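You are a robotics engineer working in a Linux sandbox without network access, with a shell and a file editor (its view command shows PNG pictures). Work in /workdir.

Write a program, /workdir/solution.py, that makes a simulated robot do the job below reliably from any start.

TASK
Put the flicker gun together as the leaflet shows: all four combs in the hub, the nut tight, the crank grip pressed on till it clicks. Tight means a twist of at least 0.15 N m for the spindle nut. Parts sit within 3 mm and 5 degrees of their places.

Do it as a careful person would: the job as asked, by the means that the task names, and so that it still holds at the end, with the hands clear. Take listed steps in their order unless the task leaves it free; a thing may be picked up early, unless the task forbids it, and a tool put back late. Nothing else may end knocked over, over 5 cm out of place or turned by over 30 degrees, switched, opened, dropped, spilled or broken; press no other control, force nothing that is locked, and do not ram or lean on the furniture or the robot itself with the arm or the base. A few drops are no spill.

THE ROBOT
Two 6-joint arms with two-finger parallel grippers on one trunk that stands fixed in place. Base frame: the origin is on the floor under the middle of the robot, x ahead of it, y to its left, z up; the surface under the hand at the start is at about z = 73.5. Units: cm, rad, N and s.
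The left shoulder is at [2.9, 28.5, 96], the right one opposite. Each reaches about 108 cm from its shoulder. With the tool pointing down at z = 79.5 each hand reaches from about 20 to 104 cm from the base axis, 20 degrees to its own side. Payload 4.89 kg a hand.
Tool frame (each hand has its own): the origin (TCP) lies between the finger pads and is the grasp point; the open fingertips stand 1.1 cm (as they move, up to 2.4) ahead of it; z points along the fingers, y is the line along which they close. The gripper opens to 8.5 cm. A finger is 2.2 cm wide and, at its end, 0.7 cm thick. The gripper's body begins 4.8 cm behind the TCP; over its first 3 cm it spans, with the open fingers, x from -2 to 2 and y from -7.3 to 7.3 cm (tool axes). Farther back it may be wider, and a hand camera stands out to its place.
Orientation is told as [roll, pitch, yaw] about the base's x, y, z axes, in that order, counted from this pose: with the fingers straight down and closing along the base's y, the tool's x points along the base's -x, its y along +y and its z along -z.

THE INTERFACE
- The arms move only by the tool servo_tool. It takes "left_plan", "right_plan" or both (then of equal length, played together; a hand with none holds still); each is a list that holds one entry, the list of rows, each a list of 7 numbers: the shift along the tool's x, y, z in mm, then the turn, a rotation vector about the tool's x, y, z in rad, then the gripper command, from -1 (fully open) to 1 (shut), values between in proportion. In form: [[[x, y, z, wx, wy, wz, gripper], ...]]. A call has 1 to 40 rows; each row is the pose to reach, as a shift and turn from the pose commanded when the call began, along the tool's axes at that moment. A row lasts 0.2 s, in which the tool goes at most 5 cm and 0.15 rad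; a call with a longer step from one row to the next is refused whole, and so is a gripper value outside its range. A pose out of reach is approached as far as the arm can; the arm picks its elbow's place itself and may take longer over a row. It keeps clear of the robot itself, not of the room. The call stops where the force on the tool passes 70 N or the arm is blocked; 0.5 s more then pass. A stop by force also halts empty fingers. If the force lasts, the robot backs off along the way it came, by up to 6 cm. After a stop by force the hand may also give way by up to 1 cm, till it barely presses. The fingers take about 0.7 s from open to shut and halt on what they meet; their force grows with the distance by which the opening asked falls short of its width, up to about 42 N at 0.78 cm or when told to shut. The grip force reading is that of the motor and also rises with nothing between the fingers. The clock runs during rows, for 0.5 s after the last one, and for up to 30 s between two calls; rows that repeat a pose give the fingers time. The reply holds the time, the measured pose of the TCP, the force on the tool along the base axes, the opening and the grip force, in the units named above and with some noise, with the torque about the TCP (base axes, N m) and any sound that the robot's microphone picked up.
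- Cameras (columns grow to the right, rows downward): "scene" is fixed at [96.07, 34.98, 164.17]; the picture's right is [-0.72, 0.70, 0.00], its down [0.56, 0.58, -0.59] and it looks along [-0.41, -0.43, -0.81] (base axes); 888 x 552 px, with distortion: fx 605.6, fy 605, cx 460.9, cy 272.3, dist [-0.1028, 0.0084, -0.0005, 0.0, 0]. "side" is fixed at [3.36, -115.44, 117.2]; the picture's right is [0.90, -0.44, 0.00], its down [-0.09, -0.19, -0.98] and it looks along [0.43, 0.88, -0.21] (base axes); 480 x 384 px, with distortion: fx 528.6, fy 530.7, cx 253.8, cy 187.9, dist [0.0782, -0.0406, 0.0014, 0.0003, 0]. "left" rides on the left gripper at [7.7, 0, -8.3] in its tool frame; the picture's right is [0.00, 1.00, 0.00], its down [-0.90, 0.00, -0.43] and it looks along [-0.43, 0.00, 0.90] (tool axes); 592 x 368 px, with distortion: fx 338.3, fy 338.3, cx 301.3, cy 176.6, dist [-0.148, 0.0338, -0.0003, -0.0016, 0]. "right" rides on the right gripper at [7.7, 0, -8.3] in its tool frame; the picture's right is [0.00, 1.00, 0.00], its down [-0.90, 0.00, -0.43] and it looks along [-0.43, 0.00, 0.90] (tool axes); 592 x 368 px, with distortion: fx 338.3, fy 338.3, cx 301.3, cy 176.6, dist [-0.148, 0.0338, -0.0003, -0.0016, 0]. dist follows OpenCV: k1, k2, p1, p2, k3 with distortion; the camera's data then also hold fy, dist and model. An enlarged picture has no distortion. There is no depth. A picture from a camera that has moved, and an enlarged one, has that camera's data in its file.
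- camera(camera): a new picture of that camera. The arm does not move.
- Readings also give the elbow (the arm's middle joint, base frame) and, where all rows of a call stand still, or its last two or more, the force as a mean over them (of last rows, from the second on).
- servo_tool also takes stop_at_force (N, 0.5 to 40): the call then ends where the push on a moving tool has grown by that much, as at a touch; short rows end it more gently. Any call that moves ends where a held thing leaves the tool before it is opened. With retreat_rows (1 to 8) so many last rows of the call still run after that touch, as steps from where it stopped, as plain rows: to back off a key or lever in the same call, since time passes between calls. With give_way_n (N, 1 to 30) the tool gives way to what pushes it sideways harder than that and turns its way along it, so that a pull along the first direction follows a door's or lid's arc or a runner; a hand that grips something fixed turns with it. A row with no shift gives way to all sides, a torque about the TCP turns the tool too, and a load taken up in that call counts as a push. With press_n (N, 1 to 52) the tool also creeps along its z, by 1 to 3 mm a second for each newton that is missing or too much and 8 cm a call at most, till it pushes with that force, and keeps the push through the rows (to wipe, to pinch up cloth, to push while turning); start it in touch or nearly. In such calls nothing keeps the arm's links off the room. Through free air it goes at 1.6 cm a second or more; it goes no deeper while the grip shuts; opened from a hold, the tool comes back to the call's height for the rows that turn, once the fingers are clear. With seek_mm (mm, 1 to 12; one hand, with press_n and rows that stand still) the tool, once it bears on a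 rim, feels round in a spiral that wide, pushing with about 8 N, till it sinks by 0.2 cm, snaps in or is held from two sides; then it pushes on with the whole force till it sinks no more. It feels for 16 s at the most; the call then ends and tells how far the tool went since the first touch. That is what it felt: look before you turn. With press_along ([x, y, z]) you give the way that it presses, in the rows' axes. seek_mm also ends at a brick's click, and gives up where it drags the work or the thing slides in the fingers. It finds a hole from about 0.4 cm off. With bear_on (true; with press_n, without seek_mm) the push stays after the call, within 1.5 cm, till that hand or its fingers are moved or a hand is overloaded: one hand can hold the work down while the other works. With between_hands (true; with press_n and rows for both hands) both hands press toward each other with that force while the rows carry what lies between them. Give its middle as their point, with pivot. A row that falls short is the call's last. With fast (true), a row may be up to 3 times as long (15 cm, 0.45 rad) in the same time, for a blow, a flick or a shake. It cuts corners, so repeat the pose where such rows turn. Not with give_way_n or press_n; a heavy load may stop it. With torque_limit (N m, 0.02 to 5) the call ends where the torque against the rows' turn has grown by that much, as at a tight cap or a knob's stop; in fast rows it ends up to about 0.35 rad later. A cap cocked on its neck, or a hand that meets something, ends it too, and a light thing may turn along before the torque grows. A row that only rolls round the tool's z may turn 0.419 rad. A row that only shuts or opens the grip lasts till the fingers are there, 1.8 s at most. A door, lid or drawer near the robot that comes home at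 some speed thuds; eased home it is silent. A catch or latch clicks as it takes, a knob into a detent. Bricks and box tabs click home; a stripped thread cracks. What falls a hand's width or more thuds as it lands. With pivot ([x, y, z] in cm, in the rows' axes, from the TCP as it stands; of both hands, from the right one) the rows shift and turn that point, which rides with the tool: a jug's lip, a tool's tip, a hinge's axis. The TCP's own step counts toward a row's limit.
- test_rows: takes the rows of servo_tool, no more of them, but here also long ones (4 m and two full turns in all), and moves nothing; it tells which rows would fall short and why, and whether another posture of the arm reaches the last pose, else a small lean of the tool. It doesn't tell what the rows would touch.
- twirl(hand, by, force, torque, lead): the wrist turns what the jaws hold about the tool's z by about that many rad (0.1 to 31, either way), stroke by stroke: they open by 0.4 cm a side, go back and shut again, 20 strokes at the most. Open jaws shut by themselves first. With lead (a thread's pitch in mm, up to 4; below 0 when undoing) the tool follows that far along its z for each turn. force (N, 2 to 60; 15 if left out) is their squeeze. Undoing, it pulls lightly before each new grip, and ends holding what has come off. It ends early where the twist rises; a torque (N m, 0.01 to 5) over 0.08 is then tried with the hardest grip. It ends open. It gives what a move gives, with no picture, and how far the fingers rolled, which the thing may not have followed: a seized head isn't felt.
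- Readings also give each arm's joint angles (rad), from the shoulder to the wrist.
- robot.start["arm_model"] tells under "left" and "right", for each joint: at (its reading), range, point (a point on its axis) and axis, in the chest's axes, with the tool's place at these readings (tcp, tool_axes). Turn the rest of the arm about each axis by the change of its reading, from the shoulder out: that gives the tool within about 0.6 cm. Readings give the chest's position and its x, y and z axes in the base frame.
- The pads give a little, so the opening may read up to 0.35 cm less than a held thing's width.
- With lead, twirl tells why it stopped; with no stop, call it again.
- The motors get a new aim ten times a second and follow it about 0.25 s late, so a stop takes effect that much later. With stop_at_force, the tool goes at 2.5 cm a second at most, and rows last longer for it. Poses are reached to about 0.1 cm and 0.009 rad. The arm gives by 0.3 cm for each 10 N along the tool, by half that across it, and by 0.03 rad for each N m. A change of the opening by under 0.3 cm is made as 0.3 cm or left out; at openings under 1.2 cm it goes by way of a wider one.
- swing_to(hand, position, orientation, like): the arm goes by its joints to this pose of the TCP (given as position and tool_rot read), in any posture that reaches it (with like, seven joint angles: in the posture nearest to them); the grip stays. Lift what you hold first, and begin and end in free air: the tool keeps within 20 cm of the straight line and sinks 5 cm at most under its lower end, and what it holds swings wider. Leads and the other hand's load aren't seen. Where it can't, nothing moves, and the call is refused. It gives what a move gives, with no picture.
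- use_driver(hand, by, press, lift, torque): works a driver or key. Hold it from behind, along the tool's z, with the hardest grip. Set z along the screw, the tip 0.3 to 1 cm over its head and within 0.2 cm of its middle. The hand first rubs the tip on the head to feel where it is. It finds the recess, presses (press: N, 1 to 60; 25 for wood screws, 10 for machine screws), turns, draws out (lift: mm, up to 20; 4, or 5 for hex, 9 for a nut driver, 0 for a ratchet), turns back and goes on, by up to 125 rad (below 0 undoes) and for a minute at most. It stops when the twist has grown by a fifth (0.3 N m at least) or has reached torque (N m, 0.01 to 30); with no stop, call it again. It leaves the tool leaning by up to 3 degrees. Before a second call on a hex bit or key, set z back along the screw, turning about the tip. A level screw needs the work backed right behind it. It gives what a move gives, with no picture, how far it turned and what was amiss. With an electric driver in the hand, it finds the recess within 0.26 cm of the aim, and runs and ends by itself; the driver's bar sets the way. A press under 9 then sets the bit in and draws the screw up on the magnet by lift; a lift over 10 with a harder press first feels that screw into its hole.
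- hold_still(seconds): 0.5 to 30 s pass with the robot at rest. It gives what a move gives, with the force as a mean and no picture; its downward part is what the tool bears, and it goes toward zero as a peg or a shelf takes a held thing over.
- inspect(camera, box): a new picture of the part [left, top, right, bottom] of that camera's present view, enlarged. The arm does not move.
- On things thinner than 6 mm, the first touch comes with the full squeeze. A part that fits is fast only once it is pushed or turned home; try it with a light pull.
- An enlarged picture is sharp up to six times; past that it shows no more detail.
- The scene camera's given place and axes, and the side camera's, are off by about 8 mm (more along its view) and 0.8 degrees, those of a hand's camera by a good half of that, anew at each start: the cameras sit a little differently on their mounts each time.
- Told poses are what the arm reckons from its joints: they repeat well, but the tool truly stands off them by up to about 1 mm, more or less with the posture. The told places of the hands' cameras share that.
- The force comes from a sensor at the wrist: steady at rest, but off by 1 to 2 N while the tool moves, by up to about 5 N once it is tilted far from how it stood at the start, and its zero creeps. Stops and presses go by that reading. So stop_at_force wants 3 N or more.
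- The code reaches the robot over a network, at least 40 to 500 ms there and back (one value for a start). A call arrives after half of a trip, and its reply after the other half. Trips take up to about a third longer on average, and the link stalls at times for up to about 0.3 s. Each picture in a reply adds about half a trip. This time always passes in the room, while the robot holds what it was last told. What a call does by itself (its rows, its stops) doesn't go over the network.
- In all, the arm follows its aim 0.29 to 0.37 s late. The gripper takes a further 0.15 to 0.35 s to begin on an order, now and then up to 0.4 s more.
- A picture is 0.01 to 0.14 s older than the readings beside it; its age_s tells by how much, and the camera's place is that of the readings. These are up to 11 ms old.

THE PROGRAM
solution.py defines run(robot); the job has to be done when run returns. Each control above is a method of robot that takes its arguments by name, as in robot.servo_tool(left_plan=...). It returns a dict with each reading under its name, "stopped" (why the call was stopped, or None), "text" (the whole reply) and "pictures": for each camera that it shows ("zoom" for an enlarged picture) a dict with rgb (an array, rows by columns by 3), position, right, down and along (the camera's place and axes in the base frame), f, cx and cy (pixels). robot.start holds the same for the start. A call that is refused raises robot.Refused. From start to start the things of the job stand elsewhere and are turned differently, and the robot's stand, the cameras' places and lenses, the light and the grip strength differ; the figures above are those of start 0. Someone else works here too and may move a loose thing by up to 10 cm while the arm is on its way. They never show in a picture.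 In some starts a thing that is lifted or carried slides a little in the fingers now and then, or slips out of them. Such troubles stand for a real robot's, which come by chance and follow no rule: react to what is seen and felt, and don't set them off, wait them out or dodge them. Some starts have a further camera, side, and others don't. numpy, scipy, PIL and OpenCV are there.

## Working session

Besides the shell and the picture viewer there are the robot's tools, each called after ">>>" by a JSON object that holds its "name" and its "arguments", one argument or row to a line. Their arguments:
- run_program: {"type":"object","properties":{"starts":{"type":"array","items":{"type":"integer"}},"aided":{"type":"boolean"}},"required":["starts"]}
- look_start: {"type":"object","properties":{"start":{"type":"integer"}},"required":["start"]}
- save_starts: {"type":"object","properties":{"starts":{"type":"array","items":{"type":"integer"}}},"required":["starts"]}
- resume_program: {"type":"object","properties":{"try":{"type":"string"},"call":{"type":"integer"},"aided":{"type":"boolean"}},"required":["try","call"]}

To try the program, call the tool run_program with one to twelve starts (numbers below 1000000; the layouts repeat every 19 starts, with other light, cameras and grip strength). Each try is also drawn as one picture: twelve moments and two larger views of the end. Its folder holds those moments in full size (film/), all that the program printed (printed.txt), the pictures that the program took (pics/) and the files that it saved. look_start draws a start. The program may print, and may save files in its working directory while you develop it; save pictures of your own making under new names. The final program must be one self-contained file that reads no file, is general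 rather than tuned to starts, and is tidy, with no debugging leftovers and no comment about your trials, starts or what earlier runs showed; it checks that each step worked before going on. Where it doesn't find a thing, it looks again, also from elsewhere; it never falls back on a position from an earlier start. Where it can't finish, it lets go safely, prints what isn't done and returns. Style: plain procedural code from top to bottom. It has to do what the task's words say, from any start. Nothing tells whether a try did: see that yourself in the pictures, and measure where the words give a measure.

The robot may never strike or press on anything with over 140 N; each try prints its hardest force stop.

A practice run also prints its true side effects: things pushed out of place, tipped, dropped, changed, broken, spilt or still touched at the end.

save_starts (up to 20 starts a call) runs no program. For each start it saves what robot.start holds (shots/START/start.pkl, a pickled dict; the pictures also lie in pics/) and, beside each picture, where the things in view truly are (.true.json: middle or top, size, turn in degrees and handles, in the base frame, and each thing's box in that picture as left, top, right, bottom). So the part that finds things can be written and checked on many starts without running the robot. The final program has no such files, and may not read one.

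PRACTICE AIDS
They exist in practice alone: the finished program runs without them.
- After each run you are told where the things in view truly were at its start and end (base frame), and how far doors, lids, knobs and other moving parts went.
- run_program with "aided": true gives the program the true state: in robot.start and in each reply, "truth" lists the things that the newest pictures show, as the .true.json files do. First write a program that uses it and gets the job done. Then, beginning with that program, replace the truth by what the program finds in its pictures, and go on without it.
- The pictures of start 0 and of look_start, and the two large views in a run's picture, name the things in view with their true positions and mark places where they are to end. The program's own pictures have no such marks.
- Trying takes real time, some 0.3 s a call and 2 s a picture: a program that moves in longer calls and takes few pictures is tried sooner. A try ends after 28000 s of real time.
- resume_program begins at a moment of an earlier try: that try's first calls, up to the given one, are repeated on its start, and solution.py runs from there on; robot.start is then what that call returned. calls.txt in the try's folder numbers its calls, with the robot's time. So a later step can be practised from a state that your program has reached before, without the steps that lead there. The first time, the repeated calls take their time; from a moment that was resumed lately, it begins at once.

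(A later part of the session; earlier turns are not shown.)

```bash
cd /workdir; cat dev/p3_arm.py dev/p4_plan.py
```

```text
# ---------------------------------------------------------------- the arms and their cameras

SIDE = {"left": 1, "right": -1}
FULL_OPENING = 8.52
MAX_STRETCH, MAX_ROLL, MAX_TILT = 81.0, 3.0, 1.1
CAMERA_PITCH = 0.445
CAMERA = frame([7.7, 0, -8.3], np.array([[0, -np.cos(CAMERA_PITCH), -np.sin(CAMERA_PITCH)], [1, 0, 0],
                                         [0, -np.sin(CAMERA_PITCH), np.cos(CAMERA_PITCH)]]))
TABLE = 73.5
state = {}


class Trouble(Exception):
    """A step didn't work; the text says what was seen or felt."""


def call(control, **arguments):
    robot = state["robot"]
    try:
        reply = getattr(robot, control)(**arguments)
    except robot.Refused as refusal:
        raise Trouble(f"{control} was refused: {refusal}") from None
    if "left_position" in reply:
        state["reply"] = reply
    if any(text.startswith("heard") and ("snap" in text or "click" in text) for text in reply["text"].splitlines()):
        state["clicked"] = True
    if "left the tool" in str(reply.get("stopped")):
        raise Trouble("the held part slipped from the fingers")
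    return reply


def reading(hand, name):
    return np.array(state["reply"][f"{hand}_{name}"], float)


def tool_pose(hand):
    axes = Rotation.from_euler("xyz", reading(hand, "tool_rot")).as_matrix()
    return frame(reading(hand, "position"), axes) @ DOWN


def wrist(hand, point, direction):
    """For a TCP and the way the fingers point: the arm's stretch, the wrist's outward axis and its joints' places."""
    last = point - 24.2 * direction
    x, y, _ = np.moveaxis(last - state[hand]["shoulder"], -1, 0)
    bearing = np.arctan2(y, x) + SIDE[hand] * np.arcsin(np.minimum(13.4 / np.hypot(x, y), 1))
    across = np.stack([-np.sin(bearing), np.cos(bearing), 0 * bearing], -1)
    outward = unit(np.cross(direction, across))
    first = last - 10 * outward + SIDE[hand] * 13.4 * across
    return norm(first - state[hand]["shoulder"], axis=-1), outward, np.stack([first, last - 10 * outward, last], -2)


def wrist_roll(hand, tool):
    outward = wrist(hand, tool[..., :3, 3], tool[..., :3, 2])[1]
    return np.arctan2((outward * tool[..., :3, 1]).sum(-1), -(outward * tool[..., :3, 0]).sum(-1))


def strain(hand, tools):
    """How awkward each of these tool poses is for the arm; infinite where the arm can't take it."""
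    stretch, _, joints = wrist(hand, tools[..., :3, 3], tools[..., :3, 2])
    roll, tilt = wrist_roll(hand, tools), np.arccos(np.clip(-tools[..., 2, 2], -1, 1))
    possible = ((stretch < MAX_STRETCH) & (stretch > 18) & (np.abs(roll) < MAX_ROLL) & (tilt < MAX_TILT)
                & (joints[..., 1:, 0].min(-1) > 17) & (joints[..., 2].min(-1) > TABLE + 9))
    cost = (tilt / 0.6) ** 2 + (np.maximum(stretch - 77, 0) / 6) ** 2 + 0.2 * (roll / MAX_ROLL) ** 2
    return np.where(possible, cost, np.inf)


def posed(hand, point, lean, roll):
    """The tool pose with this lean and wrist roll, leaned outward as much more as it takes to reach the point."""
    for _ in range(120):
        direction = -turn(*lean)[:3, 2]
        stretch, outward, _ = wrist(hand, point, direction)
        if stretch < MAX_STRETCH + 0.3:
            break
        lean = lean + 0.005 * unit(np.cross(outward, UP))
    x = -outward * np.cos(roll) - np.cross(direction, outward) * np.sin(roll)
    return frame(point, np.c_[x, np.cross(direction, x), direction])


def path(hand, start, goal, step):
    """Tool poses on the line from start to goal; the wrist turns the way that stays inside its range."""
    ends = np.array([[*pose[:3, 3], *lean_of(-pose[:3, 2]), wrist_roll(hand, pose)] for pose in (start, goal)])
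    count = int(norm(goal[:3, 3] - start[:3, 3]) / step) + 1
    while True:
        poses = [posed(hand, p[:3], p[3:6], p[6]) for p in np.linspace(*ends, count + 1)[1:]]
        widest = max(norm(rotvec(inv(a) @ b)) for a, b in zip([start] + poses, poses))
        if widest < 0.135 or count > 80:
            return poses
        count = int(count * widest / 0.13) + 1


def rows_for(hand, start, poses):
    steps = [inv(start) @ pose for pose in poses]
    return [[[*map(float, 10 * s[:3, 3]), *map(float, rotvec(s)), state[hand]["grip"]] for s in steps]]


def follow(hand, poses, **options):
    """Play the poses in as many calls as they take; gives the reason if the arm was stopped."""
    start, stopped = tool_pose(hand), None
    while poses and not stopped:
        turned = np.cumsum([norm(rotvec(inv(a) @ b)) for a, b in zip([start] + poses, poses)])
        count = min(int((turned < 2.9).sum()), 40)
        stopped = call("servo_tool", **{hand + "_plan": rows_for(hand, start, poses[:count])}, **options)["stopped"]
        start, poses = poses[count - 1], poses[count:]
    return stopped


def move(hand, goal, step=3.5, **options):
    return follow(hand, path(hand, tool_pose(hand), goal, step), **options)


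def rise(hand, height, step=1.0, **options):
    return move(hand, shift(0, 0, height) @ tool_pose(hand), step, **options)


def lower(hand, depth, slow_at, force):
    """Go straight down until the force has grown by so much, gently near the depths at which a touch is expected."""
    depths, start = [0.05], tool_pose(hand)
    while depths[-1] < depth:
        gentle = any(-0.8 < depths[-1] - touch < 0.25 for touch in slow_at)
        depths.append(min(depths[-1] + (0.07 if gentle else 0.3), depth))
    return follow(hand, [shift(0, 0, -d) @ start for d in depths], stop_at_force=force)


def set_opening(hand, opening):
    grip = float(np.clip(1 - 2 * opening / FULL_OPENING, -1, 1))
    if grip != state[hand]["grip"]:
        state[hand]["grip"] = grip
        follow(hand, [tool_pose(hand)])


def hand_points(hand):
    """Corners of the hand and points of what it holds, in the tool frame."""
    points = np.vstack(gripper_corners(float(reading(hand, "width"))))
    held = state[hand]["held"]
    return np.vstack([points, points_of(held["name"], held["pose"])]) if held else points


def travel(hand, goal):
    """Go to the goal with the hand and its load above everything on the table on the way."""
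    start, points = tool_pose(hand), hand_points(hand)
    hang = max(pose[2, 3] - apply(pose, points)[:, 2].min() for pose in [start] + path(hand, start, goal, 10))
    poses, height = [start], ceiling() + hang
    for end in (start, goal):
        above = shift(0, 0, max(height - end[2, 3], 0)) @ end
        poses += path(hand, poses[-1], above, 3.5)
    stopped = follow(hand, poses[1:] + poses[-1:])
    if not stopped and above[2, 3] > goal[2, 3] + 0.1:
        stopped = move(hand, goal, 1.0, stop_at_force=12)
    miss = norm(reading(hand, "position") - goal[:3, 3])
    if stopped or miss > 1.5:
        raise Trouble(f"the {hand} arm stopped {miss:.1f} cm short of its goal: {stopped}")


def park(hand):
    rest = posed(hand, np.array([42.0, 56 * SIDE[hand], 108]), np.zeros(3), 0)
    if norm(reading(hand, "position") - rest[:3, 3]) > 3:
        travel(hand, rest)


def use(hand):
    """Make room for this hand."""
    for other in SIDE:
        if other != hand:
            park(other)


def settle(hand, goal, point=(0, 0, 0), within=0.03):
    """Correct the pose until a point of the tool frame is at its goal sideways."""
    for _ in range(5):
        now = tool_pose(hand)
        miss = apply(goal, point) - apply(now, point)
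        angle = norm(rotvec(inv(now) @ goal))
        if norm(miss[:2]) < within and abs(miss[2]) < 0.12 and angle < 0.009:
            break
        move(hand, goal if angle >= 0.009 else shift(*miss) @ now)


def look(hand, points, margin=0.0):
    """An enlarged picture that frames the points, with the margin in cm around them."""
    lens = state[hand]["lens"]
    size = np.array(lens["rgb"].shape[1::-1])
    local = apply(inv(tool_pose(hand) @ state[hand]["mount"]), np.reshape(points, (-1, 3)))
    depth = np.maximum(local[:, 2:], 1)
    rays = np.clip(local[:, :2] / depth, -1.1, 1.1)
    r2 = (rays ** 2).sum(1, keepdims=True)
    k1, k2 = lens["dist"][:2]
    pixels = rays * (1 + k1 * r2 + k2 * r2 ** 2) * lens["f"] + [lens["cx"], lens["cy"]]
    rim = margin * lens["f"] / depth
    low, high = np.clip((pixels - rim).min(0), 0, size), np.clip((pixels + rim).max(0), 0, size)
    half = np.clip(((high - low) / size).max(), 0.2, 1) * size / 2
    centre = np.clip((low + high) / 2, half, size - half)
    box = [int(round(v)) for v in (*(centre - half), *(centre + half))]
    picture = call("inspect", camera=hand, box=box)["pictures"]["zoom"]
    axes = Rotation.from_matrix(np.array([picture["right"], picture["down"], picture["along"]]).T).as_matrix()
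    tool = frame(picture["position"], axes) @ inv(CAMERA)
    fingers = gripper_hulls(round(float(reading(hand, "width")), 1))[:6]
    return {"rgb": picture["rgb"], "size": np.array(picture["rgb"].shape[1::-1]), "f": picture["f"],
            "centre": np.array([picture["cx"], picture["cy"]]), "hand": hand, "tool": tool,
            "camera": tool @ state[hand]["mount"], "blockers": moved_hulls(fingers, tool), **gradients(picture["rgb"])}


def behind(view, things):
    """The view, with these things taken to hide what lies behind them."""
    hulls = [planes for thing in things for planes in moved_hulls(MODELS[thing["name"]]["hulls"], thing["pose"])]
    return {**view, "blockers": view["blockers"] + hulls}


def viewpoint(point, distance, yaw, slant):
    """The tool pose whose camera looks at the point from that far, slanted from the vertical."""
    tool = pointing(point, yaw, CAMERA_PITCH - slant)
    return shift(*(point - apply(tool @ CAMERA, [0, 0, distance]))) @ tool


# ---------------------------------------------------------------- choosing grasps and viewpoints
# A thing is a dict with its name and pose. The parts fitted so far have their poses in the drum's frame.

def gun_parts():
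    fitted = [{"name": part["name"], "pose": state["drum"] @ part["pose"]} for part in state["fitted"]]
    return [{"name": "drum", "pose": state["drum"]}] + fitted


def other_things(thing=None):
    return gun_parts() + [other for other in state["loose"] if other is not thing]


def forget(thing):
    state["loose"] = [other for other in state["loose"] if other is not thing]


def centre_of(thing):
    return apply(thing["pose"], middle(MODELS[thing["name"]]))


def ceiling():
    """A height that clears everything on the table."""
    things = other_things() if "drum" in state else []
    return max([TABLE + 16] + [points_of(thing["name"], thing["pose"])[:, 2].max() + 1.5 for thing in things])


def past_edge(points):
    """How far the points lie outside the board; negative on it."""
    return (np.abs(apply(inv(state["board"]), points)[..., :2]) - BOARD_OUTLINE[2]).max(-1)


def floor_under(points):
    return state["board"][2, 3] - BOARD_THICKNESS * (past_edge(points) > 0.15)


def obstacles(things):
    """Points that fill the things, the board's fittings and the leaflet's place."""
    fittings = MODELS["board"]["edges"][:, :3]
    points = np.vstack([apply(thing["pose"], MODELS[thing["name"]]["edges"][:, :3]) for thing in things]
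                       + [apply(state["board"], fittings[fittings[:, 2] > 0.1])])
    points = points[np.argsort(-points[:, 2])]
    tops = points[np.unique(np.round(points[:, :2] / 0.3), axis=0, return_index=True)[1]]
    columns = np.vstack([tops - depth * UP for depth in range(18)])
    leaflet = [[20 + x, y, 1.5 * x] for x in np.arange(0, 19, 1.5) for y in range(-45, 46, 3)]
    return np.vstack([columns[columns[:, 2] > state["board"][2, 3] - 0.5], apply(state["board"], leaflet)])


def gap(points, hulls):
    return min((points @ planes[:, :3].T + planes[:, 3]).max(1).min(initial=9) for planes in hulls)


def crowding(hand, tool, openings, cloud, least=0.2):
    """How tight it is for the hand at this pose; infinite where it would touch something."""
    corners = apply(tool, np.vstack([piece for opening in openings for piece in gripper_corners(opening)]))
    if (corners[:, 2] - floor_under(corners)).min() < least - 0.05:
        return np.inf
    local = apply(inv(tool), cloud)
    local = local[(np.abs(local - [2, 0, -8]) < [11, 10, 13]).all(1)]
    joints = wrist(hand, tool[:3, 3], tool[:3, 2])[2]
    room = min(*(gap(local, gripper_hulls(opening)) for opening in openings),
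               norm(cloud[::4, None] - joints, axis=2).min() - 8.5)
    return np.inf if room < least else 0.8 * max(1 + least - room, 0) ** 2


# For each part: its width between the pads and the opening to take it with. A comb that has fallen over is
# taken by its spine.
WIDTHS = {"hub": (5.0, 6.6), "comb": (0.2, 2.0), "spine": (0.8, 2.0), "roller": (1.8, 3.4), "cover": (3.15, 5.2),
          "crank": (2.7, 4.4), "nut": (2.65, 4.2), "grip": (3.1, 4.7)}
# For each part: the lowest place on it for a fingertip, the steepest pitch of the hand on it, and the holds,
# best first. A hold is the point (x, z) that the fingers close on and how far their tips pass it.
HOLDS = {"hub": (0, 1.1, [(0, 7.0, 1.1), (0, 7.3, 0.6)]),
         "comb": (0, 0.55, [(2.4, 6.6, 1.3), (2.4, 7.2, 1.2), (3.1, 7.5, 0.9), (3.7, 7.7, 0.7)]),
         "roller": (0, 1.1, [(0, 7.2, 1.2), (0, 6.5, 0.2)]),
         "cover": (0.45, 0.3, [(0, 1.2, 0.65), (0, 1.2, 0.45)]),
         "crank": (0.1, 0.4, [(0, 0.9, 0.6), (1.8, 0.7, 0.4), (0, 1.2, 0.3)]),
         "nut": (0.1, 1.1, [(0, 1.1, 0.65), (0, 1.1, 0.4), (0, 1.2, 0.25)]),
         "grip": (0, 1.1, [(0, 3.7, 1.1), (0, 3.7, 0.75), (0, 3.8, 0.4)])}


@lru_cache(None)
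def holds_on(name):
    """Tool poses in the part's frame, closing along its y, that leave the part itself clear; and their costs."""
    (width, opening), (lowest, steepest, holds) = WIDTHS[name], HOLDS[name]
    poses, costs = [], []
    for rank, (x, z, depth) in enumerate(holds):
        for pitch in 0.09 * np.arange(-(steepest // 0.09), steepest // 0.09 + 1):
            for yaw in (0, PI) if name in ("comb", "crank") else (0,):
                pose = pointing([x, 0, z], yaw, pitch) @ shift(0, 0, depth - fingertip(width))
                body = apply(inv(pose), MODELS[name]["edges"][:, :3])
                if (apply(pose, gripper_corners(width)[0])[:, 2].min() > lowest
                        and gap(body, gripper_hulls(opening)) > 0.25):
                    poses.append(pose)
                    costs.append(0.5 * rank + (3.0 if name == "comb" and yaw else 0))
    return np.array(poses), np.array(costs)


def spine_holds():
    """Tool poses that pinch a comb's spine from one side, with a corner of a fingertip on the fin; and their costs.

    The comb's lean in the fingers shows best with the camera over its top end.
    """
    choices = [(side, pitch, z, yaw) for side in (1, -1) for pitch in np.arange(0.65, 1.1, 0.07)
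               for z in (4.5, 6.0) for yaw in (0, PI)]
    poses = [shift(0, side * (0.03 + 1.12 * np.cos(pitch)), z) @ turn(-side * pitch, 0, 0)
             @ pointing([0, 0, fingertip(0.8)], yaw + PI / 2) for side, pitch, z, yaw in choices]
    return np.array(poses), np.array([0.3 * pose[2, 3] + 2 * (pose[2, 0] < 0) for pose in poses])


def grasps_on(thing):
    """Which of the widths applies, the tool poses in the thing's frame, and their costs."""
    name, upward = thing["name"], thing["pose"][2, :3]
    if name == "comb" and abs(upward[1]) > 0.7:
        return "spine", *spine_holds()
    poses, costs = holds_on(name)
    if name in ("comb", "crank"):
        return name, poses, costs
    angles = np.arctan2(upward[1], upward[0]) + np.arange(24) * PI / 12
    if name == "cover":
        angles = (np.arange(8) + 0.5) * PI / 4
    return name, np.concatenate([turn(0, 0, angle) @ poses for angle in angles]), np.tile(costs, len(angles))


def nearer_hand(point):
    return min(SIDE, key=lambda hand: norm(point - state[hand]["shoulder"]))


def fingertips(tools, opening):
    """The two fingertips of a hand at each of these poses, as columns."""
    return (tools @ np.transpose([[0, side * opening / 2, fingertip(opening), 1] for side in (1, -1)]))[..., :3, :]


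def plan(thing, cloud, goals, approach, square_on=False):
    """The easiest way to move the thing to one of the goals, coming down on it from approach above; or None."""
    kind, grasps, costs = grasps_on(thing)
    width, opening = WIDTHS[kind]
    picks, puts = thing["pose"] @ grasps, np.array(goals)[:, None] @ grasps
    slope = np.abs(picks[:, 2, 1])
    costs = costs + np.where(slope > 0.45, np.inf, 8 * slope ** 2 * (tilt_of(thing["pose"]) > 0.6))
    for point in state["blocked"]:
        costs = costs + 2 * np.exp(-((fingertips(picks, opening) - point[:, None]) ** 2).sum(1)).sum(1)
    if square_on:
        costs = np.where(grasps[:, 2, 2] < -0.9999, costs, np.inf)
    favourite, best, least = nearer_hand(centre_of(thing)), None, np.inf
    for hand in sorted(SIDE, key=lambda side: side != favourite):
        totals = (costs + 0.6 * (hand != favourite) + strain(hand, shift(0, 0, 2) @ picks)
                  + strain(hand, shift(0, 0, approach) @ puts))
        at_pick, weighed = {}, 0
        for index in np.argsort(totals, axis=None):
            goal, grasp = np.unravel_index(index, totals.shape)
            if totals[goal, grasp] >= least or weighed > 600:
                break
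            if grasp not in at_pick:
                at_pick[grasp] = crowding(hand, picks[grasp], (width, opening), cloud)
            total = totals[goal, grasp] + at_pick[grasp]
            if total < least:
                weighed += 1
                total += 0.5 * crowding(hand, puts[goal, grasp], (width, width + 1.1), cloud)
            if total < least:
                least = total
                best = {"cost": total, "hand": hand, "kind": kind, "grasp": grasps[grasp], "pose": thing["pose"],
                        "goal": goals[goal]}
    return best


def plan_either_end(thing, goals, approach, square_on=False):
    name, poses, cloud = thing["name"], [thing["pose"]], obstacles(other_things(thing))
    if name in ("hub", "comb", "roller") and "seat" not in thing:
        poses.append(thing["pose"] @ turned_about([0, 0, middle(MODELS[name])[2]], PI, 0, 0))
    plans = [plan({"name": name, "pose": pose}, cloud, goals, approach, square_on) for pose in poses]
    return min(filter(None, plans), key=lambda found: found["cost"], default=None)


def free_place():
    """A clear, level place on the table or the board that both hands reach well."""
    grid = np.mgrid[42:70, -35:36, 0:1].reshape(3, -1).T
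    room = cKDTree(obstacles(other_things())[:, :2]).query(grid[:, :2])[0]
    scores = np.minimum(room, 14) + 3 * np.minimum(np.abs(past_edge(grid)), 5) - 0.1 * norm(grid - [54, 0, 0], axis=1)
    return grid[scores.argmax()]


def viewpoints(hand, points, distance, slants, things):
    """Tool poses, well apart, from which the camera has a clear view of the points; others after each survey."""
    centre, cloud, chosen = points.mean(0), obstacles(things), []
    hulls = behind({"blockers": []}, things)["blockers"]
    choices = [(yaw, slant, far) for yaw in np.arange(16) * PI / 8 for slant in (0.15, 0.3, 0.45, 0.6, 0.75, 0.9)
               for far in (1, 1.25, 1.6)]
    tools = np.array([viewpoint(centre, distance * far, yaw, slant) for yaw, slant, far in choices])
    yaw, slant, far = np.transpose(choices)
    effort = (strain(hand, tools) + 3 * (far - 1) + np.where(tools[:, 2, 3] < TABLE + 12.5, np.inf, 0)
              + 0.1 * np.abs(wrist_roll(hand, tools) - wrist_roll(hand, tool_pose(hand)))
              + 0.4 * (state["surveys"] > 1) * np.cos(yaw + 2.4 * state["surveys"]))
    for wanted in slants:
        costs = effort + 8 * (slant - wanted) ** 2
        for tool in chosen:
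            apart = Rotation.from_matrix((inv(tool) @ tools)[:, :3, :3]).magnitude()
            costs = costs + 2 * np.maximum(1.6 - apart, 0) ** 2
        best, least = None, np.inf
        for index in np.argsort(costs):
            if costs[index] >= least:
                break
            cost = costs[index] + crowding(hand, tools[index], (FULL_OPENING,), cloud, 2.0)
            if cost < least:
                cost += 6 * hidden(points[::len(points) // 30 + 1], (tools[index] @ CAMERA)[:3, 3], hulls).mean()
            if cost < least:
                best, least = tools[index], cost
        if best is not None:
            chosen.append(best)
    return chosen
```

```bash
cd /workdir; cat dev/p5_see.py
```

```text
# ---------------------------------------------------------------- finding things

# The order of the leaflet.
STEPS = ["hub", "comb", "comb", "comb", "comb", "roller", "cover", "crank", "nut", "grip"]
# Heights above its seat at which a part first meets something on its way down.
ENTRIES = {"hub": (13.2, 12.0), "comb": (8.4,), "roller": (9.7,), "cover": (4.6, 3.4, 1.1), "crank": (2.9, 1.7),
           "nut": (1.1,), "grip": (1.2,)}
# What sets each part off from the table and the board: weights of log red, green and blue, the least width
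# with which it shows, and the height of its middle. The parts are looked for in this order.
LOOKS = {"cover": ((-1, 0.4, 1), 14, 1), "hub": ((-1, 2, -1), 5, 4), "grip": ((1, -2, 1), 3, 2),
         "roller": ((1.5, -0.5, -1), 2, 3), "nut": ((-0.6, 1.9, -1), 2, 1.5), "comb": ((-1, 0, 1), 2.5, 3.5),
         "crank": ((-1, 0, 1), 2.5, 1.5)}
# The support from close by above which a part is taken to be seen, loose and on the gun.
SURE = {"cover": 0.72, "hub": 0.55, "grip": 0.55, "roller": 0.62, "nut": 0.55, "comb": 0.47, "crank": 0.5}
SURE_ON_GUN = {"cover": 0.74, "hub": 0.45, "grip": 0.5, "roller": 0.5, "nut": 0.55, "comb": 0.42, "crank": 0.38}
# The ways in which each part can rest, upright first, as turns about its x and y.
RESTS = {"hub": [(0, 0), (0, PI / 2)], "comb": [(0, 0.044), (PI / 2, 0.075), (0, -PI / 2)],
         "roller": [(0, 0), (0, PI / 2)], "cover": [(0, 0)], "crank": [(0, 0)],
         "nut": [(0, 0), (0, 0.75), (0, PI / 2), (0, PI)], "grip": [(0, 0), (0, 1.5), (0, PI)]}


def next_name():
    return STEPS[len(state["fitted"])]


def fitted(name):
    return [part["pose"] for part in state["fitted"] if part["name"] == name]


def seats_for(name):
    """Every pose in the drum's frame that the next part of this name may take in the gun."""
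    quarters = [turn(0, 0, k * PI / 2) for k in range(4)]
    spins = [turn(0, 0, k * PI / 12) for k in range(24)]
    if name == "hub":
        return [shift(0, 0, 0.3) @ quarter for quarter in quarters]
    if name == "comb":
        slots = [fitted("hub")[0] @ quarter @ shift(SLOT_RADIUS, 0, 0) for quarter in quarters]
        return [slot for slot in slots if all(norm(slot[:3, 3] - comb[:3, 3]) > 1 for comb in fitted("comb"))]
    if name == "roller":
        return [shift(*ROLLER_PIN, 0.3) @ spin for spin in spins]
    if name == "cover":
        return [shift(0, 0, 8.9)]
    if name == "crank":
        return [shift(0, 0, 10.6)]
    if name == "nut":
        return [shift(0, 0, 12.4) @ spin for spin in spins]
    return [fitted("crank")[0] @ shift(*CRANK_PIN, 1.0) @ spin for spin in spins]


def distinct_seats(name):
    """The seats that a picture can tell apart."""
    return seats_for(name)[:4 if name == "comb" else 1]


def hub_twist():
    """How far the hub stands turned within its play on the spindle."""
    return wrap(heading(fitted("hub")[0]), PI / 2)


def gun_model():
    return joined(MODELS["drum"], *[moved(MODELS[part["name"]], part["pose"]) for part in state["fitted"]])


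def match_gun(guesses, views, span, leeway, keep):
    """The drum's pose and its support, be the next part on the gun or not."""
    name = next_name()
    models = [gun_model(), joined(gun_model(), moved(MODELS[name], seats_for(name)[0]))]
    return max((match(model, guesses, views, span, leeway, keep) for model in models), key=lambda found: found[1])


def resting(name, rest, place, yaw):
    """The pose of a part that rests on the table or the board with its middle over this place."""
    pose = (shift(*place[:2], 0) @ turn(0, 0, yaw) @ turn(0, rest[1], 0) @ turn(rest[0], 0, 0)
            @ shift(*-middle(MODELS[name])))
    points = points_of(name, pose)
    return shift(0, 0, (floor_under(points) - points[:, 2]).max()) @ pose


def resting_guesses(name, place):
    guesses = []
    for rest in RESTS[name]:
        count = {"hub": 6, "roller": 1, "nut": 1, "grip": 1}.get(name, 24) if rest[1] in (0, PI) else 24
        guesses += [resting(name, rest, place, k * PI / 12) for k in range(count)]
    return guesses


def scan():
    """Wide views that cover the table, from other places at each survey."""
    sway, views = (0, 1, -1, 0.5, -0.5)[state["surveys"] % 5], []
    state["surveys"] += 1
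    columns = [(40, 0.2), (63, 0.35), (86, 0.6)]
    for hand, y, stations in (("right", -42, columns), ("right", -2, columns[::-1]), ("left", 40, columns)):
        use(hand)
        set_opening(hand, FULL_OPENING)
        for x, slant in stations:
            point = np.array([x - 3 * abs(sway), y + 7 * sway, TABLE + 2])
            travel(hand, viewpoint(point + [7, 0, 0], 46, 0.25 * sway, slant))
            views.append(look(hand, point + box(-14, 14, -25, 25, 0, 0)))
    return views


def tone_of(view, weights):
    return np.log(cv2.GaussianBlur(view["rgb"].astype(np.float32), (0, 0), 1.2) + 6) @ np.float32(weights)


def find_board(views):
    """The board lies where a rectangle of its size is greyer inside than outside."""
    grid, total = np.mgrid[20:125:0.5, -85:85:0.5, TABLE + 1:TABLE + 2][..., 0].transpose(1, 2, 0), 0
    for view in views:
        pixels, tone = project(view, grid).astype(np.float32), tone_of(view, (-1, 0, 1))
        total += cv2.remap(np.dstack([tone, np.ones_like(tone)]), pixels[..., 0], pixels[..., 1], cv2.INTER_LINEAR)
    tone, found = total[..., 0] / (total[..., 1] + 1e-3), []
    for yaw in np.arange(-0.3, 0.31, 0.03):
        around = apply(turn(0, 0, -yaw), np.mgrid[-35:35.1:0.5, -55:55.1:0.5, 0:1][..., 0].transpose(1, 2, 0))
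        outside = (np.abs(around[..., :2]) - BOARD_OUTLINE[2]).max(-1)
        inner, outer = np.abs(outside + 1.5) < 1.2, np.abs(outside - 1.5) < 1.2
        contrast = cv2.filter2D(tone, -1, inner / inner.sum() - outer / outer.sum())
        found.append((contrast.max(), shift(*grid.reshape(-1, 3)[contrast.argmax()]) @ turn(0, 0, yaw)))
    contrast, board = max(found, key=lambda entry: entry[0])
    if contrast < 0.08:
        raise Trouble("the work board isn't seen")
    return board


def find_gun(views):
    """Look for the gun round the place where it was last seen, at first round the middle of the board."""
    last = state.get("drum", state["board"])
    views = [view for view in views if (np.abs(project(view, last[:3, 3]) / view["size"] - 0.5) < 0.55).all()]
    guesses = [last @ turn(0, 0, yaw) for yaw in np.linspace(-0.6, 0.6, 13)]
    drum, quality = match_gun(guesses, views, (11, 11, 0), LEVEL * [1, 1, 1, 1, 1, 0.1], 4)
    if quality < 0.25:
        raise Trouble("the drum isn't seen")
    state["drum"] = drum


def views_of(hand, points, margin, slants, things):
    """Pictures of the points from a viewpoint at each of these slants."""
    use(hand)
    set_opening(hand, FULL_OPENING)
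    views = []
    for tool in viewpoints(hand, points, 26, slants, things):
        travel(hand, tool)
        views.append(look(hand, points, margin))
    return views


def views_of_gun(hand, slants):
    """Pictures of the gun's top that also show the seats of the next part."""
    name = next_name()
    gun, seats = gun_model()["edges"][::5, :3], np.vstack([points_of(name, seat) for seat in distinct_seats(name)])
    gun, seats = gun[gun[:, 2] > 8], seats[seats[:, 2] > 8.3]
    points = apply(state["drum"], np.vstack([gun, np.resize(seats, (max(len(gun), len(seats)), 3))]))
    views = views_of(hand, points, 2.2, slants, other_things())
    if not views:
        raise Trouble(f"the {hand} camera can't be brought to look at the gun")
    return views


def calibrate(hand):
    """Find how the camera sits on the hand, and the drum's pose, from views all round the drum."""
    model, drum, mount = MODELS["drum"], state["drum"], CAMERA
    views = views_of_gun(hand, (0.75, 0.3, 0.3, 0.15))
    seen = [match(model, [drum], [view], (2.5, 2.5, 0), np.array([0.01, 0.01, 0.1, 1, 1, 1]))[0] for view in views]
    for reach in (3, 3, 3, 3, 2):
        rows, offsets, weights = [], [], []
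        for view, own in zip(views, seen):
            points, slopes, found, weight = edge_equations(model, own, view, reach)
            camera = view["tool"] @ mount
            change = view["camera"] @ inv(camera) @ drum @ inv(own)
            offsets.append(found - (slopes * (apply(change, points) - points)).sum(1))
            rows.append(np.c_[np.cross(points - drum[:3, 3], slopes), slopes,
                              -np.cross(points - camera[:3, 3], slopes) @ camera[:3, :3], -slopes @ camera[:3, :3]])
            weights.append(weight)
        rows, offsets, weights = np.vstack(rows), np.concatenate(offsets), np.concatenate(weights)
        stiffness = 1 / np.r_[LEVEL, FREE] ** 2
        step = robust_solution(rows, offsets, weights, max(reach, np.abs(offsets).mean() * 5), stiffness, np.zeros(12))
        drum = nudged(drum, step[:6], drum[:3, 3])
        mount = mount @ shift(*step[9:]) @ turn(*step[6:9])
    if min(support(model, drum, {**view, "camera": view["tool"] @ mount}) for view in views) < 0.4:
        raise Trouble(f"the {hand} camera's views of the drum don't agree")
    state[hand]["mount"] = mount
    state.update(drum=drum, looked_with=hand)


def inspect_gun(hand):
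    """Measure afresh, as this hand sees them, the drum's pose and how the parts sit in their play; gives the views."""
    views = views_of_gun(hand, (0.35, 0.6))
    guesses = [state["drum"] @ turn(0, 0, yaw) for yaw in (0, -0.1, 0.1)]
    drum, quality = match_gun(guesses, views, (1.5, 1.5, 0), LEVEL, 2)
    if quality < 0.35:
        raise Trouble("the drum isn't where it was seen")
    state.update(drum=drum, looked_with=hand)
    for index, part in enumerate(state["fitted"]):
        others = gun_parts()
        del others[index + 1]
        pose, quality = measure_part(part["name"], part["pose"], views, others)
        if quality > SURE[part["name"]]:
            part["pose"] = seated(pose, part["pose"])
    return views


def seated(pose, seat):
    """The measured pose, made level and put at the seat's height."""
    return shift(pose[0, 3], pose[1, 3], seat[2, 3]) @ turn(0, 0, heading(pose))


def measure_part(name, seat, views, others, highest=0.0):
    """The pose in the drum's frame of a part on its seat or up to highest above it, and its support in the views."""
    sunk = [{**other, "pose": shift(0, 0, -0.15) @ other["pose"]} for other in others]
    model, views = COMB_RIM if name == "comb" else MODELS[name], [behind(view, sunk) for view in views]
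    views = [view for view in views if visible_edges(model, state["drum"] @ seat, view)[3].sum() > 100] or views
    guesses = [shift(0, 0, height) @ seat for height in np.arange(0, highest + 0.1, 0.3)]
    guesses += [turn(0, 0, twist) @ seat for twist in (-0.12, -0.06, 0.06, 0.12) if name in ("hub", "comb")]
    leeway, found = np.array([0.02, 0.02, 0.05, 0.05, 0.05, 0.05]), []
    for guess in guesses:
        pose = refine(model, state["drum"] @ guess, views, leeway)
        found.append((inv(state["drum"]) @ pose, mean_support(model, pose, views) - 0.05 * (guess[2, 3] > seat[2, 3])))
    return max(found, key=lambda entry: entry[1])


def find_on_gun(name, views):
    """If the part shows on or above a seat, note it as a loose thing with that seat, and give it."""
    found = [(*measure_part(name, seat, views, gun_parts(), ENTRIES[name][0]), seat) for seat in distinct_seats(name)]
    pose, quality, seat = max(found, key=lambda entry: entry[1])
    if quality < SURE_ON_GUN[name]:
        return None
    state["loose"].append({"name": name, "pose": state["drum"] @ pose, "seat": seat})
    return state["loose"][-1]


def silhouette(view, points):
    """A mask of the picture that is set inside the points' outline."""
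    mask = np.zeros(view["rgb"].shape[:2], np.uint8)
    in_front = apply(inv(view["camera"]), points)[:, 2] > 1
    if in_front.any():
        cv2.fillConvexPoly(mask, cv2.convexHull(project(view, points[in_front]).astype(np.int32)), 1)
    return mask


def unexplored(view):
    """Masks of the board's and of the table's top in the picture, less the fingers and the things that are known."""
    covered = [apply(view["tool"], piece * [1.4, 1, 1] + [0, 0, 0.5]) for piece in gripper_corners(FULL_OPENING)[:6]]
    covered += [apply(state["board"], box(*bounds, 0, height)) for *bounds, height in FITTINGS]
    for thing in other_things():
        points = points_of(thing["name"], thing["pose"])
        covered.append(np.vstack([points, at_height(points[:, :2], TABLE + 0.5)]))
    free = cv2.dilate(np.max([silhouette(view, points) for points in covered], 0), np.ones((7, 7))) == 0
    board, table = (silhouette(view, apply(state["board"], top.reshape(3, -1).T)) > 0
                    for top in (np.mgrid[-18:19:3, -45:46:3, 0:1], np.mgrid[-42:22:3, -72:73:3, -0.9:0]))
    return free & board, free & table & ~board


def blobs(view, contrast, size):
    """The strength and the middle pixel of the five clearest patches of about this size."""
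    response, found = cv2.GaussianBlur(np.maximum(contrast, -0.05), (0, 0), 0.3 * size), []
    while len(found) < 5 and response.max() > 0.03:
        labels = cv2.connectedComponents(np.uint8(response > 0.5 * response.max()))[1]
        blob = labels == labels.flat[response.argmax()]
        found.append((response.max(), np.argwhere(blob).mean(0)[::-1]))
        response[cv2.dilate(np.uint8(blob), np.ones((int(size) + 5,) * 2)) > 0] = 0
    return found


def sightings(name, views):
    """Places where something of the part's colour and size shows, the likeliest first."""
    (weights, width, height), found, places = LOOKS[name], [], []
    for hand in SIDE:
        own = [(view, tone_of(view, weights), unexplored(view)) for view in views if view["hand"] == hand]
        grounds = [np.median(np.concatenate([tone[masks[k]] for _, tone, masks in own] + [[0]])) for k in (0, 1)]
        for view, tone, masks in own:
            contrast = sum(mask * (tone - np.float32(ground)) for mask, ground in zip(masks, grounds))
            if name != "cover":
                contrast -= cv2.medianBlur(np.uint8(np.clip(128 + 100 * contrast, 0, 255)), 121) / np.float32(100) - 1.28
            size = width * view["f"] * -view["camera"][2, 2] / (view["camera"][2, 3] - TABLE)
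            found += [(strength, point_at(view, pixel, TABLE + height)) for strength, pixel in blobs(view, contrast, size)]
    for _, place in sorted(found, key=lambda entry: -entry[0]):
        if all(norm(place - other) > 3 for other in places):
            places.append(place)
    return places


def search(name, guesses, views, span):
    """Match the guesses, then try tipped and spun versions of the best one for as long as that helps."""
    model = MODELS[name]
    pose, quality = match(model, guesses, views, (span, span, 1.0))
    twists = [(0.2, 0, 0), (-0.2, 0, 0), (0, 0.2, 0), (0, -0.2, 0), (0, 0, 0)]
    twists += [(0, 0, k * PI / 12) for k in range(1, 6) if name == "hub"]
    for _ in range(3):
        guesses = [pose @ turned_about(middle(model), *twist) for twist in twists]
        other, better = match(model, guesses, views, (0.6, 0.6, 0.6), keep=len(twists))
        gain = better - quality
        if gain > 0:
            pose, quality = other, better
        if gain < 0.02:
            break
    return pose, quality


def close_views(hand, thing, margin):
    others = other_things(thing)
    views = views_of(hand, points_of(thing["name"], thing["pose"]), margin, (0.6, 0.5), others)
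    return [behind(view, others + [{"name": "board", "pose": state["board"]}]) for view in views]


def examine(name, guesses, span):
    """Look from close by, and note the part as a loose thing if it is within span of one of the guesses."""
    thing = {"name": name, "pose": guesses[0]}
    views = close_views(nearer_hand(centre_of(thing)), thing, span + 1)
    thing["pose"], quality = search(name, guesses, views, span)
    points = points_of(name, thing["pose"])
    apart = all(norm(centre_of(thing) - centre_of(other)) > 2.5 for other in other_things())
    if quality > SURE[name] and apart and -0.7 < (points[:, 2] - floor_under(points)).min() < 2.5:
        state["loose"].append(thing)


def missing(name):
    return STEPS.count(name) - sum(thing["name"] == name for thing in other_things())


def find_loose(name, views):
    """Look for the parts of this name that aren't known: combs in their holders first, then wherever the colour shows."""
    for x, y in HOLDERS:
        if name == "comb" and missing(name):
            examine(name, [state["board"] @ shift(x, y, 0) @ turn(0, 0, -PI / 2) @ turn(0, RESTS[name][0][1], 0)], 1.0)
    if missing(name):
        for place in sightings(name, views)[:4 + missing(name)]:
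            if missing(name):
                examine(name, resting_guesses(name, place), 4.0)


def survey(name):
    """Find the gun and all the parts that are still to go on; the next of them, of this name, may be on it already."""
    views = scan()
    state["loose"] = []
    if "drum" not in state:
        state["board"] = find_board(views)
    find_gun(views)
    for hand in SIDE:
        if state[hand]["mount"] is CAMERA:
            calibrate(hand)
    find_on_gun(name, inspect_gun(state["looked_with"]))
    views = [{**view, "camera": view["tool"] @ state[view["hand"]]["mount"]} for view in views]
    state["board"][2, 3] = state["drum"][2, 3]
    state["board"] = match(MODELS["board"], [state["board"]], views, (0, 0, 0), LEVEL * [1, 1, 0.3, 1, 1, 0.003])[0]
    for part in LOOKS:
        find_loose(part, views)
```

```bash
cd /workdir; cat dev/p6_job.py
```

```text
# ---------------------------------------------------------------- taking and fitting parts

# A part that stops within this height of its seat has passed everything that it could catch on.
HOME = {"hub": 3.0, "comb": 3.0, "roller": 3.0, "cover": 0.55, "crank": 1.0, "nut": 0.9, "grip": 0.7}
# How far a comb moves sideways before it takes the hub along, and the angle by which the hub may stand turned.
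SLOT_PLAY, MAX_TWIST = 0.08, 0.055
ATTEMPTS = 12


def check_width(hand):
    held, width = state[hand]["held"], reading(hand, "width")
    if abs(width - held["width"]) > min(0.4, 0.6 * held["width"]):
        raise Trouble(f"the fingers read {width} cm, so they don't hold the {held['name']} properly")


def take(thing, choice):
    """Look at the thing with the chosen hand and shut the fingers on it."""
    name, hand, kind, grasp = thing["name"], choice["hand"], choice["kind"], choice["grasp"]
    model, (width, opening) = MODELS[name], WIDTHS[kind]
    views = close_views(hand, thing, 1.5)
    pose, quality = match(model, [choice["pose"]], views, (0.6, 0.6, 0.3), FREE * [0.3, 0.3, 0.3, 1, 1, 1])
    if quality < SURE[name] - 0.1:
        raise Trouble(f"the {name} is no longer where it was seen")
    set_opening(hand, opening)
    travel(hand, shift(0, 0, 5) @ pose @ grasp)
    view = behind(look(hand, points_of(name, pose), 0.8), other_things(thing))
    if match(model, [pose], [view], (0, 0, 0), TIGHT)[1] < 0.35:
        raise Trouble(f"the {name} is no longer where it was seen")
    pose = refine(model, pose, views + [view], FREE, (6, 4, 3))
    goal = pose @ grasp
    if not move(hand, shift(0, 0, 2.4) @ goal, 1.0, stop_at_force=8):
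        settle(hand, shift(0, 0, 2.4) @ goal, within=0.06)
    depth = tool_pose(hand)[2, 3] - goal[2, 3]
    touched = lower(hand, depth + 0.3 * (kind == "spine"), (depth,), 5)
    if touched and tool_pose(hand)[2, 3] - goal[2, 3] > 0.35:
        state["blocked"] += list(fingertips(goal, opening).T)
        rise(hand, 4)
        raise Trouble(f"a finger met something beside the {name}")
    if touched and kind != "spine":
        rise(hand, 0.1)
    set_opening(hand, 0)
    in_hand = inv(tool_pose(hand)) @ pose
    off_middle = apply(in_hand @ grasp, [0, 0, 1.5])[1]
    state[hand]["held"] = {"name": name, "kind": kind, "width": width, "pose": shift(0, -off_middle, 0) @ in_hand}
    forget(thing)
    check_width(hand)


def held_pose(hand):
    return tool_pose(hand) @ state[hand]["held"]["pose"]


def lift(hand):
    state[hand]["held"]["from"] = held_pose(hand)
    if rise(hand, 2.5, 0.4, stop_at_force=15):
        del state[hand]["held"]["from"]
        raise Trouble(f"the {state[hand]['held']['name']} doesn't come free")
    check_width(hand)


def release(hand):
    set_opening(hand, max(reading(hand, "width"), state[hand]["held"]["width"]) + 1.1)
    state[hand]["held"] = None
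    start = tool_pose(hand)
    backed_off = [start @ shift(0, 0, -distance) for distance in (0.3, 0.8, 1.5)]
    follow(hand, backed_off + [shift(0, 0, height) @ backed_off[-1] for height in (1, 2, 3)])


def seen_in_hand(held, views):
    """The held part's pose in the tool frame, allowing that it has slid or turned between the pads; and its support."""
    model, kind, axis = MODELS[held["name"]], held["kind"], held["pose"][:3, 2]
    across = unit(np.cross([0, 1, 0], axis))
    pinch = frame([0, 0, fingertip(held["width"]) - 1], np.c_[across, np.cross(axis, across), axis])
    views = [{**view, "camera": inv(view["tool"] @ pinch) @ view["camera"],
              "blockers": moved_hulls(view["blockers"], inv(view["tool"] @ pinch))} for view in views]
    spin, steps = (0.1, range(-6, 7)) if kind in ("hub", "spine", "cover", "crank") else (0.002, [0])
    guesses = [shift(0, y, 0) @ inv(pinch) @ held["pose"] @ turn(0, 0, 0.04 * k) for y in (-0.1, 0, 0.1) for k in steps]
    leeway = np.array([0.002, 0.002, spin, 0.005, 0.03, 0.005])
    pose = best_support(model, [refine(model, guess, views, leeway, (5, 3)) for guess in guesses], views)[0]
    model, found = {"comb": SPINE_ENDS, "spine": COMB_RIM}.get(kind, model), []
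    for slide in np.arange(-0.2, 2.5, 0.2):
        leeway = np.array([0.005, 0.05, spin, 0.1 if kind == "spine" else 0.007 + 0.03 * abs(slide), 0.02, 0.2])
        for angle in np.linspace(-0.21, 0.21, 15):
            slid = refine(model, shift(0, 0, -slide) @ turn(0, angle, 0) @ pose, views, leeway, (5, 3), np.zeros(3))
            bonus = 0.5 * mean_support(SPINE_FOOT, slid, views) if kind == "comb" else 0
            found.append((mean_support(model, slid, views) + bonus - 0.03 * abs(slide) - 4 * angle ** 2, slid, leeway))
    _, pose, leeway = max(found, key=lambda entry: entry[0])
    pose = refine(model, pose, views, leeway, (3, 3), np.zeros(3))
    return pinch @ pose, mean_support(model, pose, views)


def carry(hand, goal):
    """Bring the held part over the goal and see, against two backgrounds, how it sits in the hand."""
    held, views = state[hand]["held"], []
    height = ceiling() - points_of(held["name"], goal)[:, 2].min()
    shown = box(-0.4, 0.4, -0.4, 0.4, -0.8, 8.4) if held["name"] == "comb" else MODELS[held["name"]]["edges"][::5, :3]
    for offset in ((-1.5, 1.5 * SIDE[hand], height), (0, 0, height)):
        travel(hand, shift(*offset) @ goal @ inv(held["pose"]))
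        check_width(hand)
        views.append(look(hand, apply(held_pose(hand), shown), 0.8))
    pose, quality = seen_in_hand(held, views)
    if quality > 0.25:
        held["pose"] = pose


def check_seat(hand, seat):
    """Look at the seat past the held part, and correct the drum's pose by what shows there."""
    model, name = gun_model(), state[hand]["held"]["name"]
    view = look(hand, apply(state["drum"] @ seat, [0, 0, ENTRIES[name][-1]]), 4.0)
    view = behind(view, [{"name": name, "pose": view["tool"] @ state[hand]["held"]["pose"]}])
    if visible_edges(model, state["drum"], view)[3].sum() > 200:
        leeway = np.array([1e-5, 1e-5, 0.002, 0.1, 0.1, 0.003])
        drum, quality = match(model, [state["drum"]], [view], (0.3, 0.3, 0), leeway)
        if quality < 0.3:
            raise Trouble("the gun is no longer where it was seen")
        state["drum"] = drum


def sink(hand, goal, entries, home):
    """Lower the held part until it is home or sinks no more, and give its height over the goal."""
    while True:
        before = held_pose(hand)[2, 3] - goal[2, 3]
        if not lower(hand, before + 0.8, [before - entry for entry in (*entries, 0)], 6):
            raise Trouble(f"the {state[hand]['held']['name']} meets nothing where it should come to rest")
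        height = held_pose(hand)[2, 3] - goal[2, 3]
        if height < min(home, 1.0) or before - height < 0.12:
            return height


def insert(hand, goal, entries, home, tries):
    """Slide the held part down to the goal; where it catches, lift it and try a little aside. Says if it got there."""
    in_hand, height = state[hand]["held"]["pose"], entries[0] + 0.6
    rings = [(0, 0)] + [(0.085 * ring, k * PI / (3 * ring)) for ring in (1, 2) for k in range(6 * ring)]
    if move(hand, shift(0, 0, height) @ goal @ inv(in_hand), 0.5, stop_at_force=8):
        return False
    for count, (radius, angle) in enumerate(rings[:tries]):
        aim = shift(radius * np.cos(angle), radius * np.sin(angle), height) @ goal @ turn(0, 0, 0.03 * (0, 1, -1)[count % 3])
        settle(hand, aim @ inv(in_hand), in_hand[:3, 3])
        height = sink(hand, goal, entries, home)
        if height < home:
            return True
        height += 0.3
        rise(hand, 0.3)
    return False


def set_down(hand, goal):
    """Stand or lay the held part at this pose, and let go once it is borne."""
    carry(hand, goal)
    if not insert(hand, goal, (1.8, 0.3) if state[hand]["held"]["width"] < 0.5 else (0.3,), 0.8, 7):
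        lower(hand, 20, (0.3,), 4)
    release(hand)


def put_on(hand, seat):
    """Carry the held part over its seat, given in the drum's frame, and slide it on."""
    name = state[hand]["held"]["name"]
    for tries in (7, 7, 19):
        carry(hand, state["drum"] @ seat)
        check_seat(hand, seat)
        if insert(hand, state["drum"] @ seat, ENTRIES[name], HOME[name], tries):
            return
        if rise(hand, max(ceiling() - held_pose(hand)[2, 3], 0), 0.5, stop_at_force=12):
            del state[hand]["held"]["from"]
            break
    raise Trouble(f"the {name} catches on its way to its seat")


def square_up(hand):
    """Turn the hub back to the middle of its play by the comb that is held in it, and leave the comb straight."""
    comb, in_hand = held_pose(hand), state[hand]["held"]["pose"]
    straight = comb @ turn(0, 0, -wrap(heading(inv(state["drum"]) @ comb), PI / 2))
    aside = apply(inv(straight), state["drum"][:3, 3])[1]
    for past in (-np.sign(hub_twist()) * SLOT_PLAY, 0):
        settle(hand, straight @ shift(0, aside + past, 0) @ inv(in_hand), in_hand[:3, 3])


def screw_on(hand):
    state[hand]["grip"] = None
    for _ in range(5):
        if "torque" in str(call("twirl", hand=hand, by=12, force=20, lead=1.0, torque=0.25)["stopped"]):
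            state["tight"] = True
            return
    raise Trouble("the nut doesn't come tight")


def press_on(hand):
    for force in (15, 30, 42, 52):
        if not state["clicked"]:
            follow(hand, [tool_pose(hand)] * 8, press_n=force, press_along=(-tool_pose(hand)[2, :3]).tolist())
    if not state["clicked"]:
        raise Trouble("the grip doesn't click on")


def choose(thing):
    """How to take the part and where to: to a seat if a grasp allows that, otherwise to a better resting place."""
    name = thing["name"]
    seats = [state["drum"] @ seat for seat in ([thing["seat"]] if "seat" in thing else seats_for(name))]
    choice = plan_either_end(thing, seats, ENTRIES[name][0] + 0.5, name == "nut")
    if choice:
        return {**choice, "seat": inv(state["drum"]) @ choice["goal"]}
    place = free_place()
    for rest in [] if "seat" in thing else RESTS[name]:
        choice = plan_either_end(thing, [resting(name, rest, place, k * PI / 12) for k in range(24)], 5)
        if choice:
            return choice
    raise Trouble(f"no grasp on the {name} is within reach")


def place_part(thing):
    """Take the part to its seat, by way of a resting place if need be, and make it fast."""
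    name = thing["name"]
    for _ in range(3):
        choice = choose(thing)
        hand = choice["hand"]
        if state["looked_with"] != hand:
            inspect_gun(hand)
        take(thing, choice)
        if "seat" in choice:
            break
        lift(hand)
        set_down(hand, choice["goal"])
        thing = {"name": name, "pose": choice["goal"]}
        state["loose"].append(thing)
    else:
        raise Trouble(f"no grasp on the {name} lets it be put on")
    if "seat" not in thing or sink(hand, state["drum"] @ choice["seat"], ENTRIES[name], HOME[name]) > HOME[name]:
        state.update(clicked=False, tight=False)
        lift(hand)
        put_on(hand, choice["seat"])
        del state[hand]["held"]["from"]
    if name == "comb" and abs(hub_twist()) > 0.7 * MAX_TWIST:
        square_up(hand)
    if name == "nut":
        screw_on(hand)
    if name == "grip":
        press_on(hand)
    release(hand)


def is_done(thing):
    """Whether the part is seen to be down on its seat, and was made fast if it has to be."""
    if "seat" not in thing:
        return False
    off = inv(state["drum"] @ thing["seat"]) @ thing["pose"]
    fast = {"nut": state["tight"], "grip": state["clicked"]}.get(thing["name"], True)
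    return fast and abs(off[2, 3]) < 0.25 and tilt_of(off) < 0.12


def install(name):
    """Put the next part of this name on the gun, and see that it is on."""
    things = [thing for thing in state["loose"] if thing["name"] == name]
    if not things:
        raise Trouble(f"the {name} isn't seen")
    thing = max(things, key=lambda thing: ("seat" in thing, thing["pose"][0, 3]))
    for _ in range(3):
        if is_done(thing) and (name != "comb" or abs(hub_twist()) < MAX_TWIST):
            break
        place_part(thing)
        thing = find_on_gun(name, inspect_gun(state["looked_with"]))
        if thing is None:
            raise Trouble(f"the {name} isn't seen on the gun")
    if not is_done(thing):
        raise Trouble(f"the {name} isn't seen to be down on its seat")
    forget(thing)
    state["fitted"].append({"name": name, "pose": seated(inv(state["drum"]) @ thing["pose"], thing["seat"])})


def let_go(hand):
    """Empty the hand: what it has lifted goes back to where it came from, or else down on what is beneath it."""
    held = state[hand]["held"]
    if not held:
        return
    call("hold_still", seconds=1.0)
    if state[hand]["grip"] == 1 and reading(hand, "width") > 0.08:
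        if "from" in held:
            set_down(hand, held.pop("from"))
            return
        lower(hand, reading(hand, "position")[2] - TABLE, (0,), 4)
    release(hand)


def assemble(name):
    """Install the part; after any trouble, empty the hands, look at everything afresh and try again."""
    state["blocked"] = []
    for attempt in range(ATTEMPTS):
        try:
            if attempt or not state["fitted"]:
                for hand in SIDE:
                    let_go(hand)
                survey(name)
            install(name)
            return True
        except Trouble as trouble:
            print(f"While fitting the {name}: {trouble}.")
    return False


def withdraw(hand):
    for _ in range(3):
        try:
            let_go(hand)
            park(hand)
            return
        except Trouble as trouble:
            print(f"While clearing the {hand} hand: {trouble}.")


def begin(robot):
    state.clear()
    state.update(robot=robot, reply=robot.start, loose=[], fitted=[], surveys=0, clicked=False, tight=False)
    for hand in SIDE:
        state[hand] = {"grip": -1.0, "held": None, "mount": CAMERA, "lens": robot.camera(camera=hand)["pictures"][hand],
                       "shoulder": np.array([6.0, 42.0 * SIDE[hand], 96.0])}


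def run(robot):
    begin(robot)
    for name in STEPS:
        if not assemble(name):
            break
    for hand in SIDE:
        withdraw(hand)
    left_over = STEPS[len(state["fitted"]):]
    print("Not fitted: " + ", ".join(left_over) + "." if left_over else "The flicker gun is put together.")
```

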